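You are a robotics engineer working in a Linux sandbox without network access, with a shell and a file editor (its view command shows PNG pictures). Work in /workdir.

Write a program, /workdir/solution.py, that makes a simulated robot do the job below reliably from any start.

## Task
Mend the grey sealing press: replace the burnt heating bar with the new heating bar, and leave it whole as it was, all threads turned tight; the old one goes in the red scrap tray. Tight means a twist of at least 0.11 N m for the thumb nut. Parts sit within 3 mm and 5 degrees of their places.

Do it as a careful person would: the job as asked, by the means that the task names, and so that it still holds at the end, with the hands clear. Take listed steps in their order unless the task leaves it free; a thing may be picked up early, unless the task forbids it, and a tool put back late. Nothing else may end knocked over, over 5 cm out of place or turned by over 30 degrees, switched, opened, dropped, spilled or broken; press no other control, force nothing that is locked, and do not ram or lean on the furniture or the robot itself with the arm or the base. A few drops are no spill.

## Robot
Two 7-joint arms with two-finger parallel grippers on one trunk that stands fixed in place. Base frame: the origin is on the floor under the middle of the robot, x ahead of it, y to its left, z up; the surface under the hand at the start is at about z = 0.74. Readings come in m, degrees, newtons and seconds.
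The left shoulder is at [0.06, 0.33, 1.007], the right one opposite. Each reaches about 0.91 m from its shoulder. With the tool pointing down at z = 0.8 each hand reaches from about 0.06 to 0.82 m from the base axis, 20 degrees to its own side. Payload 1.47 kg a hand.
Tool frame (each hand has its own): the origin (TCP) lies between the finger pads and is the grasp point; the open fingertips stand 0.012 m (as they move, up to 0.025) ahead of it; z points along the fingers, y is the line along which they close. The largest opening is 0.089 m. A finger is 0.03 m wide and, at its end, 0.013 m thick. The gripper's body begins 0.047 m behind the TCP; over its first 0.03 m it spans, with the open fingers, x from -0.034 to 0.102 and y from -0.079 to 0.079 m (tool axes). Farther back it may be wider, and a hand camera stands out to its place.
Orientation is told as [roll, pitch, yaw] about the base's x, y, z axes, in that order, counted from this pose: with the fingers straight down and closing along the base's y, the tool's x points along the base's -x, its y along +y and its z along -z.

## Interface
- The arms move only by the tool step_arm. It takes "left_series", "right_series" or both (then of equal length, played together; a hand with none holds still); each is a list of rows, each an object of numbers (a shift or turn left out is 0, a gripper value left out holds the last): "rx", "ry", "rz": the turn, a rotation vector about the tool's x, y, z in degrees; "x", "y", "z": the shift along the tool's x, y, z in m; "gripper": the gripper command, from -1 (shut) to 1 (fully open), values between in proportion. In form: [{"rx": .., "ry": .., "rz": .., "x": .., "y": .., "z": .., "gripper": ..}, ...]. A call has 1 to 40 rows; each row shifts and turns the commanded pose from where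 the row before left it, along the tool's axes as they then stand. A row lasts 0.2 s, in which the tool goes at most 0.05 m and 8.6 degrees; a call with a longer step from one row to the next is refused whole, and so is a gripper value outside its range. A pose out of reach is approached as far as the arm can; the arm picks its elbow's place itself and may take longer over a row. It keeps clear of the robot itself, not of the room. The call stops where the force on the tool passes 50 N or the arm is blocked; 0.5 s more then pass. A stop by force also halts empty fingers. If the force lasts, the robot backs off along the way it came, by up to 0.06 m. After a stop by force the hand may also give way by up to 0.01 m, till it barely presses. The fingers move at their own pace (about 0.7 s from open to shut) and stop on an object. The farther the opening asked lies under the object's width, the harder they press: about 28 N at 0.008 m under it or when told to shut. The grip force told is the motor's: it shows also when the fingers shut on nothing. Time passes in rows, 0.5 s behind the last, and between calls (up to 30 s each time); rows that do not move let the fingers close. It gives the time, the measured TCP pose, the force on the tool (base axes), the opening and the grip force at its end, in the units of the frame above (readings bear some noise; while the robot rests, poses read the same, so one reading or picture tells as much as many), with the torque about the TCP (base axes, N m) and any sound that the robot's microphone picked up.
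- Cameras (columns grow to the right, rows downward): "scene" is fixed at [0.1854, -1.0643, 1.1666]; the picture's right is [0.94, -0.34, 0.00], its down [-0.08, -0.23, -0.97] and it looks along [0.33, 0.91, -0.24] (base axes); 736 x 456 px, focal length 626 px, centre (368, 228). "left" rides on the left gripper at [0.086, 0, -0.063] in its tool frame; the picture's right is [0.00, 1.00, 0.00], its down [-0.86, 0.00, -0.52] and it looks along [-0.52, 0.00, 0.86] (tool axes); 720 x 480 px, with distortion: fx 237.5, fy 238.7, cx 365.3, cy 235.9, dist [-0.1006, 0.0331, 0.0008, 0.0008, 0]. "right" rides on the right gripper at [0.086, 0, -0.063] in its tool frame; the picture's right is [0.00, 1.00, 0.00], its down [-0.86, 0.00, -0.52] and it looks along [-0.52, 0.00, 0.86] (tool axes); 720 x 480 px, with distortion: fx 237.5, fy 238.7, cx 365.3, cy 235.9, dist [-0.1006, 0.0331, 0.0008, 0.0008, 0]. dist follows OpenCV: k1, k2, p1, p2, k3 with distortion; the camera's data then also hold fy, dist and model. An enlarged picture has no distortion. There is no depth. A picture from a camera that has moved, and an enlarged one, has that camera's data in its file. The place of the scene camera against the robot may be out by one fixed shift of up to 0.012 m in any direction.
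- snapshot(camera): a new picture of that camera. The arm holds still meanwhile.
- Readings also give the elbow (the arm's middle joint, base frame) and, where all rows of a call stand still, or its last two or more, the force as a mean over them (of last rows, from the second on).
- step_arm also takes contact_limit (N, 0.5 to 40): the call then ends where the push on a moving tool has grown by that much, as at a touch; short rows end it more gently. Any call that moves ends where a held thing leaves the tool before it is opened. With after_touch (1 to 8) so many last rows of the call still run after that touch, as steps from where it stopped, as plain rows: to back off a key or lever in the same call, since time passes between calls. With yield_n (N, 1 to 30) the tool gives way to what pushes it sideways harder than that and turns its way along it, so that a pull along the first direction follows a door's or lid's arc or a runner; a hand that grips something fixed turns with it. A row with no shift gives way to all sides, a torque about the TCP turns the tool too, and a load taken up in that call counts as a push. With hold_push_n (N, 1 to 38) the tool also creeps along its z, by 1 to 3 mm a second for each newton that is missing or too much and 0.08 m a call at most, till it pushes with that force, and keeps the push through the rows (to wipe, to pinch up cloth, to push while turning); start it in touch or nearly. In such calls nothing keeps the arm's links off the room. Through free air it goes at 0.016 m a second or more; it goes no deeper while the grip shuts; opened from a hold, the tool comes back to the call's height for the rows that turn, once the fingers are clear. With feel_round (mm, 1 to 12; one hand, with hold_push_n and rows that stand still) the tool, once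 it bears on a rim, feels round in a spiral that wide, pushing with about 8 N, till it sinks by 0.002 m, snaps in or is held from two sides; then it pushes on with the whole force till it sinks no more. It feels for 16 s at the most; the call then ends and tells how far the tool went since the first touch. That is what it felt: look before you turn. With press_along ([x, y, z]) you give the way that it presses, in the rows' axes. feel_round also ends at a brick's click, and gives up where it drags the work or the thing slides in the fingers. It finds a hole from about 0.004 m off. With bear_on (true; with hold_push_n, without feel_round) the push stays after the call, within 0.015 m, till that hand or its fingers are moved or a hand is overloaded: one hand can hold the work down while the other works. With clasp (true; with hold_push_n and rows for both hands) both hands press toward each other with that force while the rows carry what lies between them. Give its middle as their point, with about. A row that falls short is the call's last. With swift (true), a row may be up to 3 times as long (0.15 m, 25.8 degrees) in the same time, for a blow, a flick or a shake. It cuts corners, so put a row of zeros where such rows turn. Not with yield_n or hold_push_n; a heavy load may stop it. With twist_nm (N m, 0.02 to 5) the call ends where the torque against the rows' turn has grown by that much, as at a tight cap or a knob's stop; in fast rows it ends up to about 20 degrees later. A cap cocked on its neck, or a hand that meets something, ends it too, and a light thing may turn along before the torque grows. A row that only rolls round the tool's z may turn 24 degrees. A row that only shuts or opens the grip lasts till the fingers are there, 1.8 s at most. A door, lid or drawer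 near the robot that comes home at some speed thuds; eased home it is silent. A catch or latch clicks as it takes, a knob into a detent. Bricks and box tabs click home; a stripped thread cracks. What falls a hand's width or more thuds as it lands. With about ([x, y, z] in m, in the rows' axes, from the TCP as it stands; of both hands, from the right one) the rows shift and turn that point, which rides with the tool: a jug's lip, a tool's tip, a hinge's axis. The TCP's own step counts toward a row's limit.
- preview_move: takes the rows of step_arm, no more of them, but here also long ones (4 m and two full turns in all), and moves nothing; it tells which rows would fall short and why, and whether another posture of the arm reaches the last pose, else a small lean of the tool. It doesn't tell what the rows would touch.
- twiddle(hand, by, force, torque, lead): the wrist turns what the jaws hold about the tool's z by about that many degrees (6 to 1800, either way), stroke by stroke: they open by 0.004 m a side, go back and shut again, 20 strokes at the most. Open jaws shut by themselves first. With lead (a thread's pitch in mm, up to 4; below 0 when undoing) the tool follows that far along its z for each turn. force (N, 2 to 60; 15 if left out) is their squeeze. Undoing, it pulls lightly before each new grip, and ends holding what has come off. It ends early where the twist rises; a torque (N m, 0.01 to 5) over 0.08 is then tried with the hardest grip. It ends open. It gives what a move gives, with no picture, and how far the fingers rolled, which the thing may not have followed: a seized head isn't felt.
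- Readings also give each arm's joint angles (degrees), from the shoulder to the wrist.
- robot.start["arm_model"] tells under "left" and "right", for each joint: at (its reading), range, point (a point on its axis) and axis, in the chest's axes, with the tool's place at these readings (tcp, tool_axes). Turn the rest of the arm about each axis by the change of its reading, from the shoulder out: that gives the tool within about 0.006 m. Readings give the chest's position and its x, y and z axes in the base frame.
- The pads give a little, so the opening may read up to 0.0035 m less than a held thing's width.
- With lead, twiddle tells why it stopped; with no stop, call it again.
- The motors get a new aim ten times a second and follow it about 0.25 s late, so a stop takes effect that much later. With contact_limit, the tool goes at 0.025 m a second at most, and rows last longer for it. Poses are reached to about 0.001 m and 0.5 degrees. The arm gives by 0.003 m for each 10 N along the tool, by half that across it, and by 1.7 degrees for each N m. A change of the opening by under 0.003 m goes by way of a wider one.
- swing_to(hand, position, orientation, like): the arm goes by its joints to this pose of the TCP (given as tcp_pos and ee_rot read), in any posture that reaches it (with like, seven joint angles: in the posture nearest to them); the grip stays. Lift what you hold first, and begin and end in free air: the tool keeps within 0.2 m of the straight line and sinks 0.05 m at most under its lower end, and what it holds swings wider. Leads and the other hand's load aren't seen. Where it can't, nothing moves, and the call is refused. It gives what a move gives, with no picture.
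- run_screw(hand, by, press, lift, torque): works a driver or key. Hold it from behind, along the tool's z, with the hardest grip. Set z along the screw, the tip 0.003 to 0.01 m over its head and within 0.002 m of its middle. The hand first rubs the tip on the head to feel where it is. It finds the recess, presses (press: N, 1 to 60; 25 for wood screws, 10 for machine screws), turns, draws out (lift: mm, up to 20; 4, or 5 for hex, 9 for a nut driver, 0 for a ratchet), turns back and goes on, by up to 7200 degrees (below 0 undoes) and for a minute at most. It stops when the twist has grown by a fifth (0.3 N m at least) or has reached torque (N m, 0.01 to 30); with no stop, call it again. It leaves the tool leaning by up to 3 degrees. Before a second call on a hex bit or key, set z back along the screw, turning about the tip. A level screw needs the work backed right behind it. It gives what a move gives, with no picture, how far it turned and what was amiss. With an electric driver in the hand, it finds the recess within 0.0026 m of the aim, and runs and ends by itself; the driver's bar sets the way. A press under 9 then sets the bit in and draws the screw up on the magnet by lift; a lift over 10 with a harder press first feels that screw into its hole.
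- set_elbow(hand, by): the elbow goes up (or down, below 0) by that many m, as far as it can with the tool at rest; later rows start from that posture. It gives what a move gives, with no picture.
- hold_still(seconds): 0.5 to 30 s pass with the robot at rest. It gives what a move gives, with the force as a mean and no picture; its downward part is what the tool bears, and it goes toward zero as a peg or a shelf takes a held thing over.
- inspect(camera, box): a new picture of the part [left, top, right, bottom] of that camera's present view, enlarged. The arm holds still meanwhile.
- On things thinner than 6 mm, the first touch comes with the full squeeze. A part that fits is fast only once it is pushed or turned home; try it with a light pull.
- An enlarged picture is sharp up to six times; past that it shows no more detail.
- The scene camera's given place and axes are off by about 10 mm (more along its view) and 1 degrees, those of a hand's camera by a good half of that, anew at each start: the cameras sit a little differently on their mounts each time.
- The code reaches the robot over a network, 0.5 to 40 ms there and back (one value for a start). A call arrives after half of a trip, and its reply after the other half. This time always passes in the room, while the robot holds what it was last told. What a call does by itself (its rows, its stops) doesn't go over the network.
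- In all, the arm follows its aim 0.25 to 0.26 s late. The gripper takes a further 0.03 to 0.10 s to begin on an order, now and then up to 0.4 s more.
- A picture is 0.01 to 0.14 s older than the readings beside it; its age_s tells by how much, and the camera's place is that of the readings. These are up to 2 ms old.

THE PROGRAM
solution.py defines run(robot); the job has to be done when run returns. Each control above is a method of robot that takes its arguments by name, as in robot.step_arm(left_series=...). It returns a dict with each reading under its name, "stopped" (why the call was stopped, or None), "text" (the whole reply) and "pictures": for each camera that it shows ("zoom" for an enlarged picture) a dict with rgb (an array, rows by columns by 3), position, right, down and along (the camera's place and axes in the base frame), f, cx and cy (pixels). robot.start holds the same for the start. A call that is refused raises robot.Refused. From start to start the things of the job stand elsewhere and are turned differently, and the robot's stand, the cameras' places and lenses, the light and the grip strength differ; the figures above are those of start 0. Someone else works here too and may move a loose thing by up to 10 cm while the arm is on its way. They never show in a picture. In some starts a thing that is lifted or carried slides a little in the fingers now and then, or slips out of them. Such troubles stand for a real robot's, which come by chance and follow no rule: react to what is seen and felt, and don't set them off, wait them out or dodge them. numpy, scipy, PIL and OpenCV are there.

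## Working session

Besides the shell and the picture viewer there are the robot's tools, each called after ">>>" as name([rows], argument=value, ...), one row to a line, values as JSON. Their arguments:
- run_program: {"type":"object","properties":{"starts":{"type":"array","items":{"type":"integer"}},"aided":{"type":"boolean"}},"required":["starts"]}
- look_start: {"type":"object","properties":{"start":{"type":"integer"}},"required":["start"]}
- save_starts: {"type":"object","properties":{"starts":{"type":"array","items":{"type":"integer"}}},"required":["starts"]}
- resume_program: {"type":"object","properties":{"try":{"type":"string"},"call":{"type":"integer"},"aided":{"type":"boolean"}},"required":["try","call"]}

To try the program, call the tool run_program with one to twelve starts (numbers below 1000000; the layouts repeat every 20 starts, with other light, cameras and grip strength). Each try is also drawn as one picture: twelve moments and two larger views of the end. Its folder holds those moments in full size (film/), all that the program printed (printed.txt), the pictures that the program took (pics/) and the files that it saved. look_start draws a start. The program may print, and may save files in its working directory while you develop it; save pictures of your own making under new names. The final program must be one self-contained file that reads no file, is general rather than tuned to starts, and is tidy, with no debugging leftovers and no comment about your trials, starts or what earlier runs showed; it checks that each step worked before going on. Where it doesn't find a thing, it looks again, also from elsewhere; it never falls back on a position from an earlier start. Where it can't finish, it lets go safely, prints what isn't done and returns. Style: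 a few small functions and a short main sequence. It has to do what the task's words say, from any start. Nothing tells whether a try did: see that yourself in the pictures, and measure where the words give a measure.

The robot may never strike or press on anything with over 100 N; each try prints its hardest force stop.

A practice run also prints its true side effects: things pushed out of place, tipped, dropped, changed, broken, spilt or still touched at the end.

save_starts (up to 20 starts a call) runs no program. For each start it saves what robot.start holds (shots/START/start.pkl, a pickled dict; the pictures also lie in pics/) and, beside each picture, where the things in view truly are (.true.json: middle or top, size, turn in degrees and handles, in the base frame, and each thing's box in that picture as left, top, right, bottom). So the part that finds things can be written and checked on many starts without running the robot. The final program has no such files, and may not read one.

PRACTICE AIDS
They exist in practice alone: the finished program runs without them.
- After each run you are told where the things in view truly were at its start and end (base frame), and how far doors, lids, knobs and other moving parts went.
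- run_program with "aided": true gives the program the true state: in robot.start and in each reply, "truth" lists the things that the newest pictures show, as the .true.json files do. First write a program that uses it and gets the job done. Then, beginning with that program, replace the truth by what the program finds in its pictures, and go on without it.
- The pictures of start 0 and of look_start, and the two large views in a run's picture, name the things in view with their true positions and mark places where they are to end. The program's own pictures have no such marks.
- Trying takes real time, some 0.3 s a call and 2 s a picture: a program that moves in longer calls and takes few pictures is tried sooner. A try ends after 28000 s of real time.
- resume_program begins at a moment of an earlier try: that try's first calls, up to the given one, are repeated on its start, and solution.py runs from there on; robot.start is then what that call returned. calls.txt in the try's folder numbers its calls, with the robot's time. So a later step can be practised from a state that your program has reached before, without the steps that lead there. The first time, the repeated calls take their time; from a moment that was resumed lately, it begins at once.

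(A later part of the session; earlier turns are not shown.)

>>> run_program(starts=[330,339,326,335], aided=true)

```text
start 330: the program ran to its end; ended at 651 s after 402 calls; force stops 0; side effects: none; picture: runs/038_start330/film.png
truly, at the start (base frame, m): grey press body middle [0.541, -0.009, 0.789], turned -88.0 degrees; new heating bar middle [0.378, 0.194, 0.756], turned -103.0 degrees; cloth cover middle [0.545, -0.029, 0.798], turned -88.0 degrees; press arm middle [0.545, -0.014, 0.827], turned -88.0 degrees; thumb nut middle [0.542, 0.087, 0.803], turned -88.0 degrees; thumb nut middle [0.548, -0.145, 0.803], turned -88.0 degrees; scrap tray top [0.399, -0.106, 0.744], turned -82.0 degrees; red scrap tray middle [0.399, -0.106, 0.751], turned -82.0 degrees; blue sample cone middle [0.463, 0.365, 0.806], turned -90.0 degrees; yellow sample cone middle [0.387, 0.365, 0.806], turned -90.0 degrees; card rest middle [0.378, 0.194, 0.746], turned -103.0 degrees; red sample cone middle [0.539, 0.365, 0.806], turned -90.0 degrees; cone carrier middle [0.501, 0.365, 0.782], turned -90.0 degrees; green sample cone middle [0.615, 0.365, 0.806], turned -90.0 degrees; leaflet middle [0.749, -0.009, 0.873], turned -79.0 degrees
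truly, at the end (base frame, m): grey press body middle [0.541, -0.009, 0.789], turned -88.0 degrees; new heating bar middle [0.485, -0.23, 0.744], turned 10.0 degrees; cloth cover middle [0.545, -0.029, 0.798], turned -88.0 degrees; press arm middle [0.529, -0.363, 0.762], turned -5.0 degrees; thumb nut middle [0.542, 0.087, 0.803], turned -88.0 degrees; thumb nut middle [0.548, -0.145, 0.803], turned -88.0 degrees; scrap tray top [0.399, -0.106, 0.744], turned -82.0 degrees; yellow sample cone middle [0.387, 0.365, 0.806], turned -90.0 degrees; blue sample cone middle [0.463, 0.365, 0.806], turned -90.0 degrees; toothpick pot middle [0.376, 0.52, 0.769], turned -90.0 degrees; red sample cone middle [0.539, 0.365, 0.806], turned -90.0 degrees; green t-shirt middle [0.356, -0.535, 0.762]; cone carrier middle [0.501, 0.365, 0.782], turned -90.0 degrees; green sample cone middle [0.615, 0.365, 0.806], turned -90.0 degrees; stand plinth middle [0.537, 0.58, 0.752], turned -90.0 degrees; red checked tea towel middle [0.593, -0.517, 0.759]
[#89] dumped new heating bar [463.  -32.6 775. ] [ 0.   0.  91.5]
[#138] parked [([0.486, -0.231, 0.744], -169.0, 0)]
[#161] dumped new heating bar [471.8  -7.6 775. ] [ 0.   0.  91.5]
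[#212] the fingers missed the new heating bar; trying again
[#264] parked [([0.482, -0.231, 0.744], -170.0, 0)]
[#289] dumped new heating bar [473.3 -26.2 775. ] [ 0.   0.  91.5]
[#341] the fingers missed the new heating bar; trying again
[#399] parked [([0.485, -0.23, 0.744], 10.0, 0)]
[#399] The press is mended, and the burnt bar is in the scrap tray.

start 339: the program ran to its end; ended at 574 s after 375 calls; force stops 0; side effects: none; picture: runs/038_start339/film.png
truly, at the start (base frame, m): grey press body middle [0.591, 0.02, 0.789], turned -74.0 degrees; new heating bar middle [0.407, 0.139, 0.756], turned -62.0 degrees; cloth cover middle [0.601, 0.002, 0.798], turned -74.0 degrees; press arm middle [0.597, 0.016, 0.827], turned -74.0 degrees; thumb nut middle [0.568, 0.113, 0.803], turned -74.0 degrees; thumb nut middle [0.633, -0.11, 0.803], turned -74.0 degrees; scrap tray top [0.404, -0.126, 0.744], turned -103.0 degrees; blue sample cone middle [0.463, 0.365, 0.806], turned -90.0 degrees; yellow sample cone middle [0.387, 0.365, 0.806], turned -90.0 degrees; card rest middle [0.407, 0.139, 0.746], turned -62.0 degrees; red sample cone middle [0.539, 0.365, 0.806], turned -90.0 degrees; red scrap tray middle [0.404, -0.126, 0.751], turned -103.0 degrees; cone carrier middle [0.501, 0.365, 0.782], turned -90.0 degrees; green sample cone middle [0.615, 0.365, 0.806], turned -90.0 degrees; toothpick pot middle [0.376, 0.52, 0.769], turned -90.0 degrees
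truly, at the end (base frame, m): grey press body middle [0.591, 0.02, 0.789], turned -74.0 degrees; new heating bar middle [0.437, 0.039, 0.744], turned -20.0 degrees; cloth cover middle [0.601, 0.002, 0.798], turned -74.0 degrees; press arm middle [0.565, -0.362, 0.762], turned -5.0 degrees; thumb nut middle [0.568, 0.113, 0.803], turned -74.0 degrees; thumb nut middle [0.633, -0.11, 0.803], turned -74.0 degrees; scrap tray top [0.404, -0.126, 0.744], turned -103.0 degrees; yellow sample cone middle [0.387, 0.365, 0.806], turned -90.0 degrees; blue sample cone middle [0.463, 0.365, 0.806], turned -90.0 degrees; toothpick pot middle [0.376, 0.52, 0.769], turned -90.0 degrees; red sample cone middle [0.539, 0.365, 0.806], turned -90.0 degrees; green t-shirt middle [0.356, -0.535, 0.762]; cone carrier middle [0.501, 0.365, 0.782], turned -90.0 degrees; green sample cone middle [0.615, 0.365, 0.806], turned -90.0 degrees; stand plinth middle [0.537, 0.58, 0.752], turned -90.0 degrees; red checked tea towel middle [0.593, -0.517, 0.759]
[#89] dumped new heating bar [539.5 -68.9 775. ] [ -0.    0.  106.3]
[#119] the fingers missed the new heating bar; trying again
[#161] the fingers missed the new heating bar; trying again
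[#235] parked [([0.437, 0.039, 0.744], -20.0, 0)]
[#257] dumped new heating bar [510.8  20.1 775. ] [ -0.    0.  106.3]
[#305] parked [([0.436, 0.038, 0.744], -20.0, 0)]
[#326] dumped new heating bar [536.  -68.7 775. ] [ -0.    0.  106.3]
[#372] parked [([0.437, 0.039, 0.744], -20.0, 0)]
[#372] The press is mended, and the burnt bar is in the scrap tray.

start 326: the program crashed; ended at 691 s after 451 calls; force stops 0; side effects: bar rest is still touched; picture: runs/038_start326/film.png
truly, at the start (base frame, m): grey press body middle [0.608, 0.064, 0.789], turned -93.0 degrees; new heating bar middle [0.493, 0.186, 0.756], turned -89.0 degrees; cloth cover middle [0.611, 0.044, 0.798], turned -93.0 degrees; press arm middle [0.612, 0.059, 0.827], turned -93.0 degrees; thumb nut middle [0.616, 0.16, 0.803], turned -93.0 degrees; thumb nut middle [0.606, -0.072, 0.803], turned -93.0 degrees; scrap tray top [0.486, -0.091, 0.744], turned -88.0 degrees; yellow sample cone middle [0.487, 0.415, 0.806], turned -90.0 degrees; blue sample cone middle [0.563, 0.415, 0.806], turned -90.0 degrees; red sample cone middle [0.639, 0.415, 0.806], turned -90.0 degrees; cone carrier middle [0.601, 0.415, 0.782], turned -90.0 degrees; red scrap tray middle [0.486, -0.091, 0.751], turned -88.0 degrees; card rest middle [0.493, 0.186, 0.746], turned -89.0 degrees; green sample cone middle [0.715, 0.415, 0.806], turned -90.0 degrees; toothpick pot middle [0.476, 0.57, 0.769], turned -90.0 degrees; green t-shirt middle [0.456, -0.485, 0.762]
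truly, at the end (base frame, m): grey press body middle [0.608, 0.064, 0.789], turned -93.0 degrees; new heating bar middle [0.492, 0.086, 0.744], turned 135.0 degrees; cloth cover middle [0.611, 0.044, 0.798], turned -93.0 degrees; press arm middle [0.584, -0.309, 0.762], turned -5.0 degrees; thumb nut middle [0.616, 0.16, 0.803], turned -93.0 degrees; thumb nut middle [0.606, -0.072, 0.803], turned -93.0 degrees; scrap tray top [0.486, -0.091, 0.744], turned -88.0 degrees; card rest middle [0.498, 0.192, 0.746], turned -89.0 degrees; red scrap tray middle [0.486, -0.091, 0.751], turned -88.0 degrees; yellow sample cone middle [0.487, 0.415, 0.806], turned -90.0 degrees; blue sample cone middle [0.563, 0.415, 0.806], turned -90.0 degrees; cone carrier middle [0.601, 0.415, 0.782], turned -90.0 degrees; toothpick pot middle [0.476, 0.57, 0.769], turned -90.0 degrees; red sample cone middle [0.639, 0.415, 0.806], turned -90.0 degrees; green sample cone middle [0.715, 0.415, 0.806], turned -90.0 degrees; leaflet middle [0.874, -0.001, 0.873], turned -89.0 degrees
[#90] dumped new heating bar [529.   63.4 775. ] [ 0.  -0.  87.3]
[#235] parked [([0.491, 0.085, 0.744], -45.0, 0)]
[#258] dumped new heating bar [525.4  18.3 775. ] [ 0.  -0.  87.3]
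Traceback (most recent call last):
  File "solution.py", line 1503, in run
    try: _run(s)
         ~~~~^^^
  File "solution.py", line 1400, in run
    mend(bench)
    ~~~~^^^^^^^
  File "solution.py", line 1527, in mend
    persist(move, bench, part); print('parked', _truth_of(part))
    ~~~~~~~^^^^^^^^^^^^^^^^^^^
  File "solution.py", line 1329, in persist
    return step(bench, *arguments)
  File "solution.py", line 1480, in g
    r = f(*a, **k)
  File "solution.py", line 1290, in move
    shift(bench, hand, part, seated)
    ~~~~~^^^^^^^^^^^^^^^^^^^^^^^^^^^
  File "solution.py", line 1310, in shift
    lay_aside(bench, hand, part)
    ~~~~~~~~~^^^^^^^^^^^^^^^^^^^
  File "solution.py", line 1480, in g
    r = f(*a, **k)
  File "solution.py", line 1266, in lay_aside
    lay_down(bench, hand)
    ~~~~~~~~^^^^^^^^^^^^^
  File "solution.py", line 1060, in lay_down
    put(bench, hand, place)
    ~~~^^^^^^^^^^^^^^^^^^^^
  File "solution.py", line 1480, in g
    r = f(*a, **k)
  File "solution.py", line 1052, in put
    let_go(hand)
    ~~~~~~^^^^^^
  File "solution.py", line 990, in let_go
    hand.rise()
    ~~~~~~~~~^^
  File "solution.py", line 632, in rise
    self.go(pose(z=height / 2) @ self.aim, self.nearest(pose(z=height) @ self.aim), pace=0.02)
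    ~~~~~~~^^^^^^^^^^^^^^^^^^^^^^^^^^^^^^^^^^^^^^^^^^^^^^^^^^^^^^^^^^^^^^^^^^^^^^^^^^^^^^^^^^^
  File "solution.py", line 593, in go
    stopped = self.slide(*targets, **options)
  File "solution.py", line 588, in slide
    if stopped := self.play(steps[first:first + 40], **options):
                  ~~~~~~~~~^^^^^^^^^^^^^^^^^^^^^^^^^^^^^^^^^^^^
  File "solution.py", line 548, in play
    reply = self.robot.step_arm(**{f"{self.side}_series": rows}, **options)
  File "solution.py", line 1421, in call
    if s.n > CAP: raise RuntimeError('call cap')
                  ^^^^^^^^^^^^^^^^^^^^^^^^^^^^^^
RuntimeError: call cap

start 335: the program crashed; ended at 655 s after 451 calls; force stops 0; side effects: bar new is still touched; picture: runs/038_start335/film.png
truly, at the start (base frame, m): grey press body middle [0.535, 0.07, 0.789], turned -98.0 degrees; new heating bar middle [0.358, 0.16, 0.756], turned -80.0 degrees; cloth cover middle [0.536, 0.05, 0.798], turned -98.0 degrees; press arm middle [0.538, 0.064, 0.827], turned -98.0 degrees; thumb nut middle [0.553, 0.164, 0.803], turned -98.0 degrees; thumb nut middle [0.52, -0.065, 0.803], turned -98.0 degrees; scrap tray top [0.385, -0.085, 0.744], turned -87.0 degrees; red scrap tray middle [0.385, -0.085, 0.751], turned -87.0 degrees; yellow sample cone middle [0.387, 0.365, 0.806], turned -90.0 degrees; blue sample cone middle [0.463, 0.365, 0.806], turned -90.0 degrees; red sample cone middle [0.539, 0.365, 0.806], turned -90.0 degrees; card rest middle [0.358, 0.16, 0.746], turned -80.0 degrees; cone carrier middle [0.501, 0.365, 0.782], turned -90.0 degrees; green sample cone middle [0.615, 0.365, 0.806], turned -90.0 degrees; leaflet middle [0.759, -0.06, 0.873], turned -88.0 degrees; toothpick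 pot middle [0.376, 0.52, 0.769], turned -90.0 degrees
truly, at the end (base frame, m): grey press body middle [0.535, 0.07, 0.789], turned -98.0 degrees; new heating bar middle [0.418, -0.023, 0.941], turned 180.0 degrees; cloth cover middle [0.536, 0.05, 0.798], turned -98.0 degrees; press arm middle [0.529, -0.363, 0.762], turned -5.0 degrees; thumb nut middle [0.553, 0.164, 0.803], turned -98.0 degrees; thumb nut middle [0.52, -0.065, 0.803], turned -98.0 degrees; scrap tray top [0.385, -0.085, 0.744], turned -87.0 degrees; red scrap tray middle [0.385, -0.085, 0.751], turned -87.0 degrees; card rest middle [0.357, 0.16, 0.746], turned -80.0 degrees; green t-shirt middle [0.356, -0.535, 0.762]; leaflet middle [0.759, -0.06, 0.873], turned -88.0 degrees; yellow sample cone middle [0.387, 0.365, 0.806], turned -90.0 degrees; blue sample cone middle [0.463, 0.365, 0.806], turned -90.0 degrees; red checked tea towel middle [0.593, -0.517, 0.759]; red sample cone middle [0.539, 0.365, 0.806], turned -90.0 degrees; cone carrier middle [0.501, 0.365, 0.782], turned -90.0 degrees
[#85] dumped new heating bar [461.7  88.2 775. ] [ 0.   0.  81.8]
[#99] the fingers missed the new heating bar; trying again
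[#178] parked [([0.426, 0.192, 0.744], -100.0, 0)]
[#202] dumped new heating bar [468.2  96.5 775. ] [ 0.   0.  81.8]
[#253] parked [([0.425, 0.193, 0.744], -100.0, 0)]
[#274] dumped new heating bar [442.   24.1 775. ] [ 0.   0.  81.8]
Traceback (most recent call last):
  File "solution.py", line 1503, in run
    try: _run(s)
         ~~~~^^^
  File "solution.py", line 1400, in run
    mend(bench)
    ~~~~^^^^^^^
  File "solution.py", line 1527, in mend
    persist(move, bench, part); print('parked', _truth_of(part))
    ~~~~~~~^^^^^^^^^^^^^^^^^^^
  File "solution.py", line 1329, in persist
    return step(bench, *arguments)
  File "solution.py", line 1480, in g
    r = f(*a, **k)
  File "solution.py", line 1290, in move
    shift(bench, hand, part, seated)
    ~~~~~^^^^^^^^^^^^^^^^^^^^^^^^^^^
  File "solution.py", line 1310, in shift
    lay_aside(bench, hand, part)
    ~~~~~~~~~^^^^^^^^^^^^^^^^^^^
  File "solution.py", line 1480, in g
    r = f(*a, **k)
  File "solution.py", line 1265, in lay_aside
    hand = hand_over(bench, hand)
  File "solution.py", line 1480, in g
    r = f(*a, **k)
  File "solution.py", line 1242, in hand_over
    taker.travel(levelled(grasp @ STAND_OFF))
    ~~~~~~~~~~~~^^^^^^^^^^^^^^^^^^^^^^^^^^^^^
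  File "solution.py", line 646, in travel
    self.go(*self.route(target))
    ~~~~~~~^^^^^^^^^^^^^^^^^^^^^
  File "solution.py", line 593, in go
    stopped = self.slide(*targets, **options)
  File "solution.py", line 588, in slide
    if stopped := self.play(steps[first:first + 40], **options):
                  ~~~~~~~~~^^^^^^^^^^^^^^^^^^^^^^^^^^^^^^^^^^^^
  File "solution.py", line 548, in play
    reply = self.robot.step_arm(**{f"{self.side}_series": rows}, **options)
  File "solution.py", line 1421, in call
    if s.n > CAP: raise RuntimeError('call cap')
                  ^^^^^^^^^^^^^^^^^^^^^^^^^^^^^^
RuntimeError: call cap
```

```bash
cd /workdir; ls; wc -l src/*.py; cat mk.sh xmk.sh; cp -r src src_039
```

```text
dev
ev.sh
lg.sh
m.png
m_scene0.png
m_scene1.png
mk.sh
mont.py
pics
runs
shots
solution.py
src
src_018
src_023
src_024
src_029
src_031
src_031pre
src_033
src_036
start0
summ.py
xmk.sh
   72 src/a_geom.py
  250 src/b_view.py
  167 src/c_parts.py
  218 src/d_hand.py
  700 src/e_job.py
 1407 total
#!/bin/bash
cd /workdir; cat src/[a-z]_*.py > solution.py; [ "$1" = final ] || cat dev/hook.py >> solution.py; python -m pyflakes solution.py 2>/dev/null; python -m py_compile solution.py && wc -l solution.py; rm -rf __pycache__
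#!/bin/bash
# xmk.sh dev/exp.py : src + hook + experiment (defines mend)
cd /workdir; cat src/[a-z]_*.py dev/hook.py "$@" > solution.py; python -m pyflakes solution.py 2>/dev/null | grep -v redefinition; python -m py_compile solution.py && wc -l solution.py; rm -rf __pycache__
```

```bash
cd /workdir; cat src/a_geom.py src/b_view.py
```

```text
"""Replaces the burnt heating bar of the sealing press.

The press is a stack: body, heating bar on two pins, cloth cover on two studs, two thumb nuts, arm in its forks.
The parts are found with the hand cameras, which are calibrated on their own fingers, and are seated by touch.
"""
import itertools
from dataclasses import dataclass

import cv2
import numpy as np
from scipy.spatial.transform import Rotation

UP = np.array([0.0, 0.0, 1.0])
TABLE = 0.74
RANDOM = np.random.default_rng(0)


# ---------------------------------------------------------------- poses (4 x 4 matrices)

def pose(x=0.0, y=0.0, z=0.0, yaw=0.0):
    return rigid([x, y, z], Rotation.from_euler("z", yaw, degrees=True).as_matrix())


def rigid(position, axes):
    return np.vstack([np.column_stack([axes, position]), [0, 0, 0, 1]])


def nudge(step):
    """The pose for a shift and a rotation vector."""
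    return rigid(step[:3], Rotation.from_rotvec(step[3:]).as_matrix())


def leaning(roll=0.0, pitch=0.0):
    return nudge(np.radians([0, 0, 0, roll, pitch, 0]))


def levelled(frame):
    return pose(*frame[:3, 3], yaw_of(frame))


def between(a, b):
    """The shift and rotation vector that lead from pose a to pose b, in a's axes."""
    change = np.linalg.inv(a) @ b
    return np.r_[change[:3, 3], Rotation.from_matrix(change[:3, :3]).as_rotvec()]


def stages(start, end, pace, turn):
    """Poses on the straight way to an end, at most pace (m) and turn (degrees) apart."""
    way = between(start, end)
    count = int(max(np.linalg.norm(way[:3]) / pace, np.degrees(np.linalg.norm(way[3:])) / turn)) + 1
    return [start @ nudge(way * (i + 1) / count) for i in range(count)]


def carried(frame, points):
    return np.asarray(points) @ frame[:3, :3].T + frame[:3, 3]


def yaw_of(frame):
    return np.degrees(np.arctan2(frame[1, 0], frame[0, 0]))


def apart(a, b):
    """The level distance between two poses."""
    return np.linalg.norm(a[:2, 3] - b[:2, 3])


def unit(vectors):
    return vectors / np.linalg.norm(vectors, axis=-1, keepdims=True)


def lattice(xs, ys, zs):
    return np.array([(x, y, z) for x in xs for y in ys for z in zs], float)


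# ---------------------------------------------------------------- pictures

SHADES = {  # each is low on the bare bench and near 1 on its material
    "brass": lambda r, g, b: (g - b) / np.clip(g, 0.3, 0.8) / 0.6,
    "cloth": lambda r, g, b: np.minimum((r - b) / (r + 0.1), 2 * (g - b) / (g + 0.1)) / 0.36,
    "red": lambda r, g, b: (r - 1.3 * g) / (r + 0.1) / 0.35,
    "black": lambda r, g, b: (0.66 - np.maximum(r, g)) / 0.4,
    "pale": lambda r, g, b: (g - 0.8) / 0.6,
    "brown": lambda r, g, b: np.minimum(1.4 - np.hypot((r - g) / (r + 0.1) - 0.12, (g - b) / (g + 0.1) - 0.08) / 0.08,
                                        (1.2 - r) / 0.25),
    "green": lambda r, g, b: (g - r) / (g + 0.1) / 0.04,
}


def bench_colour(rgb):
    pixels = rgb.reshape(-1, 3).astype(float)
    grey = (pixels.max(axis=1) < 1.25 * pixels.min(axis=1)) & (pixels.min(axis=1) > 0.6 * np.median(pixels))
    return np.median(pixels[grey], axis=0)


class View:
    """An undistorted picture, white-balanced on the bench, and its camera's pose."""

    def __init__(self, picture, camera, tint):
        self.rgb = (picture["rgb"] / tint).astype(np.float32)
        self.camera, self.eye = camera, camera[:3, 3]
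        self.focal = picture["f"]
        self.centre = np.array([picture["cx"], picture["cy"]]) - 0.5
        self.clear = np.ones(self.rgb.shape[:2], np.float32)

    def pixels(self, points):
        local = carried(np.linalg.inv(self.camera), points)
        return (self.centre + self.focal * local[..., :2] / np.maximum(local[..., 2:], 0.005)).astype(np.float32)

    def hide(self, points):
        cv2.fillConvexPoly(self.clear, cv2.convexHull(self.pixels(points).astype(np.int32)), 0)

    def colours(self, points):
        """The colours at a 2-D array of points, and which of these are in sight."""
        at = self.pixels(points)
        rgb, clear = (cv2.remap(layer, at, None, cv2.INTER_LINEAR) for layer in (self.rgb, self.clear))
        return rgb, clear > 0.99

    def shade(self, name, points):
        rgb, seen = self.colours(points)
        return np.clip(SHADES[name](*np.moveaxis(rgb, -1, 0)), 0, 1), seen


def mean_shade(shade, views, points):
    """A shade at a 2-D array of points, as the mean of the views that see each."""
    values, seen = zip(*(view.shade(shade, points) for view in views))
    return np.sum(np.multiply(values, seen), axis=0) / np.maximum(np.sum(seen, axis=0, dtype=np.float32), 1)


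# ---------------------------------------------------------------- fits to close pictures

@dataclass
class Outline:
    """Points on an edge, run anticlockwise round a shade."""
    shade: str
    points: np.ndarray
    tangents: np.ndarray
    wall: float = 0.0  # the height of the side below the edge
    rounding: float = 0.0  # the radius by which the surface stands off from the points


def lines(shade, segments, **options):
    segments = np.array(segments, float)
    points = np.concatenate([np.linspace(start, end, 24) for start, end in segments])
    return Outline(shade, points, np.repeat(unit(segments[:, 1] - segments[:, 0]), 24, axis=0), **options)


def sides(shade, back, front, y, z, **options):
    return lines(shade, [[(back, -y, z), (front, -y, z)], [(front, y, z), (back, y, z)]], **options)


def ends(shade, back, front, y, z, **options):
    return lines(shade, [[(back, y, z), (back, -y, z)], [(front, -y, z), (front, y, z)]], **options)


def ring(x, radius, z, count):
    angles = np.linspace(0, 2 * np.pi, count, endpoint=False)
    return np.column_stack([x + radius * np.cos(angles), radius * np.sin(angles), np.full(count, z)])


def circle(shade, x, radius, z, **options):
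    return Outline(shade, ring(x, radius, z, 32), np.cross(UP, ring(0, 1, 0, 32)), **options)


def edges(outline, frame, view, reach):
    """Look across the outline for its edge: the points in sight, the ways across, the offsets, the contrasts."""
    points, tangents = carried(frame, outline.points), outline.tangents @ frame[:3, :3].T
    facing = np.sum(np.cross(tangents, frame[:3, 2]) * (view.eye - points), axis=1) > 0
    points = points - np.outer(facing * outline.wall, frame[:3, 2])
    across = unit(np.cross(points - view.eye, tangents))
    points = points + outline.rounding * across
    offsets = np.linspace(-1.5 * reach, 1.5 * reach, 61)
    profile, seen = view.shade(outline.shade, points[:, None] + offsets[:, None] * across[:, None])
    fall = cv2.filter2D(profile, -1, np.array([[1, 2, 2, 1, 0, -1, -2, -2, -1]]) / 6)[:, 10:-10]
    near = fall >= 0.7 * fall.max(axis=1, keepdims=True)
    near &= np.abs(np.arange(41) - fall.argmax(axis=1)[:, None]) < 8
    offset = np.sum(near * fall * offsets[10:-10], axis=1) / np.maximum(np.sum(near * fall, axis=1), 1e-6)
    seen = seen[:, 10:-10].all(axis=1)
    return points[seen], across[seen], offset[seen], fall.max(axis=1)[seen]


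def agreement(outlines, frame, views):
    """The share of its points in sight that lie on an edge, as the mean of the outlines."""
    shares = []
    for outline in outlines:
        _, _, offset, contrast = map(np.concatenate, zip(*(edges(outline, frame, view, 0.002) for view in views)))
        shares.append(np.sum((np.abs(offset) < 0.0009) & (contrast > 0.08)) / max(len(offset), 16))
    return np.mean(shares)


def fit(outlines, views, start, freedom, reach):
    """Shift and turn a frame, by about its freedom (m, degrees), till its outlines lie on edges within reach."""
    stiffness = 0.0003 / np.maximum(np.r_[freedom[:3], np.radians(freedom[3:])], 1e-7)
    frame = start
    for reach in np.r_[reach, np.geomspace(reach, 0.001, 6), 0.001]:
        found = [edges(outline, frame, view, reach) for view in views for outline in outlines]
        points, across, offset, contrast = map(np.concatenate, zip(*found))
        slopes = np.hstack([across @ frame[:3, :3], np.cross(points - frame[:3, 3], across) @ frame[:3, :3]])
        step = np.zeros(6)
        for scale in (1.0, 0.5, 0.25, 0.15, 0.15):
            miss = offset - slopes @ step
            weight = np.clip(contrast / 0.2, 0, 1) / (1 + (miss / (scale * reach)) ** 2)
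            step = np.linalg.solve(slopes.T * weight @ slopes + np.diag(stiffness ** 2),
                                   slopes.T * weight @ offset - stiffness ** 2 * between(start, frame))
        frame = frame @ nudge(step)
    return frame


def best_fit(outlines, views, start, freedom):
    """Of the fits to nearer and to farther edges, the one that agrees best."""
    frames = [fit(outlines, views, start, freedom, reach) for reach in (0.002, 0.005, 0.01)]
    return max(frames, key=lambda frame: agreement(outlines, frame, views))


def roughness(views, frame, half_side):
    """How much the brightness varies from millimetre to millimetre over a square, in the calmest view."""
    span = np.arange(-half_side, half_side, 0.001)
    points = carried(frame, lattice(span, span, [0])).reshape(len(span), -1, 3)
    return min(np.hypot(*np.gradient(np.log(view.colours(points)[0][..., 0] + 0.02))).mean() for view in views)


def likeness(marks, views, positions, axes):
    """How well the views show all of the marks, for each of many frames."""
    contrasts = []
    for shade, on, off in marks:
        points = positions[:, None] + np.vstack([on, off]) @ axes.transpose(0, 2, 1)
        values = mean_shade(shade, views, points)
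        contrasts.append(values[:, :len(on)].mean(axis=1) - values[:, len(on):].mean(axis=1))
    return np.prod(np.maximum(contrasts, 0.01), axis=0) ** (1 / len(marks))


def home_in(marks, views, guess, overhang):
    """The likeliest frame for marks that may slope, found by drawing ever closer samples: its score and the frame."""
    mean = np.r_[guess[:3, 3], np.radians(yaw_of(guess)), 0]
    spread = np.diag(np.r_[[0.005 + 0.1 * overhang] * 3, 0.013 / (overhang + 0.013), 0.2] ** 2)
    for count in (6000, 3000, *[600] * 12):
        samples = RANDOM.multivariate_normal(mean, spread, count)
        samples[:, 4] = np.clip(samples[:, 4], -0.7, 0.7)
        samples[:, 2] = np.maximum(samples[:, 2], TABLE + overhang * np.abs(np.sin(samples[:, 4])))
        scores = likeness(marks, views, samples[:, :3], Rotation.from_euler("ZY", samples[:, 3:]).as_matrix())
        best = np.argsort(scores)[-40:]
        mean, spread = samples[best].mean(axis=0), 1.5 * np.cov(samples[best].T)
    return scores[best].mean(), rigid(mean[:3], Rotation.from_euler("ZY", mean[3:]).as_matrix())


# ---------------------------------------------------------------- charts of the bench, from wide pictures

CELL = 0.002
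GRID = np.array([lattice([x], np.arange(-0.56, 0.44, CELL), [0]) for x in np.arange(0.24, 0.78, CELL)])


def distances(point):
    return np.linalg.norm(GRID[..., :2] - point[:2], axis=-1)


def cells_of(points):
    return np.round((points - GRID[0, 0])[..., :2] / CELL).astype(np.int32)


def read_off(chart, points):
    cells = np.clip(cells_of(points), 0, np.array(chart.shape) - 1)
    return chart[cells[..., 0], cells[..., 1]]


def covered(points):
    """A chart of what lies within the hull of some points."""
    hull = cv2.convexHull(cells_of(points)[:, ::-1].copy())
    return cv2.fillConvexPoly(np.zeros(GRID.shape[:2], np.uint8), hull, 1) > 0


def widened(chart, margin):
    return cv2.dilate(chart.astype(np.float32), np.ones([2 * round(margin / CELL) + 1] * 2))


def clearance(free):
    """A chart of how far it is to the nearest cell that is not free."""
    return cv2.distanceTransform(np.pad(np.uint8(free), 1), cv2.DIST_L2, 5)[1:-1, 1:-1] * CELL


def shifted(chart, offsets):
    """For each offset, the chart as read that far from each of its cells."""
    cells = np.round(offsets[:, :2] / CELL).astype(int)
    margin, (rows, columns) = np.abs(cells).max(), chart.shape
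    padded = np.pad(chart, margin)
    return [padded[i:i + rows, j:j + columns] for i, j in cells + margin]


def best_frame(score, yaws, z):
    """The highest score in the charts that a function gives for some yaws, and its frame."""
    best, cell, yaw = max((chart.max(), chart.argmax(), yaw) for yaw, chart in zip(yaws, map(score, yaws)))
    return best, pose(*GRID.reshape(-1, 3)[cell, :2], z, yaw)


def search(marks, period, views, z, bias, contrast=1.0):
    """Where something that lies at a height shows all of its marks best: the score and the frame."""
    charts = [mean_shade(shade, views, GRID + UP * (z + on[0, 2])) for shade, on, _ in marks]

    def mean(chart, yaw, points):
        return sum(shifted(chart, carried(pose(yaw=yaw), points))) / len(points)

    def score(yaw):
        contrasts = [mean(chart, yaw, on) - mean(chart, yaw, off) for chart, (_, on, off) in zip(charts, marks)]
        return np.min(contrasts, axis=0) / contrast + bias

    return best_frame(score, range(0, period, 3) if period > 90 else [0], z)


def bare_table(views):
    """Charts of where the grey bench lies bare, and the wooden table beside it."""
    bench, wood = np.zeros((2, *GRID.shape[:2]), bool)
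    for view in views:
        rgb, seen = view.colours(GRID + UP * TABLE)
        r, g, b = np.moveaxis(cv2.GaussianBlur(rgb, (0, 0), 1) + 0.01, -1, 0)
        smooth = np.hypot(*np.gradient(np.log(g))) < 0.02
        bench |= wide_patches(seen & smooth & (np.abs(r / b - 1) < 0.12) & (g > 0.7))
        wood |= wide_patches(seen & (np.abs(r / g - 1.25) < 0.22) & (np.abs(b / g - 0.65) < 0.18) & (g > 0.55))
    return bench, wood


def wide_patches(chart):
    opened = cv2.morphologyEx(chart.astype(np.uint8), cv2.MORPH_OPEN, np.ones((7, 7)))
    _, labels, stats, _ = cv2.connectedComponentsWithStats(opened, connectivity=4)
    return (labels > 0) & (stats[labels, cv2.CC_STAT_AREA] * CELL ** 2 > 0.015)
```

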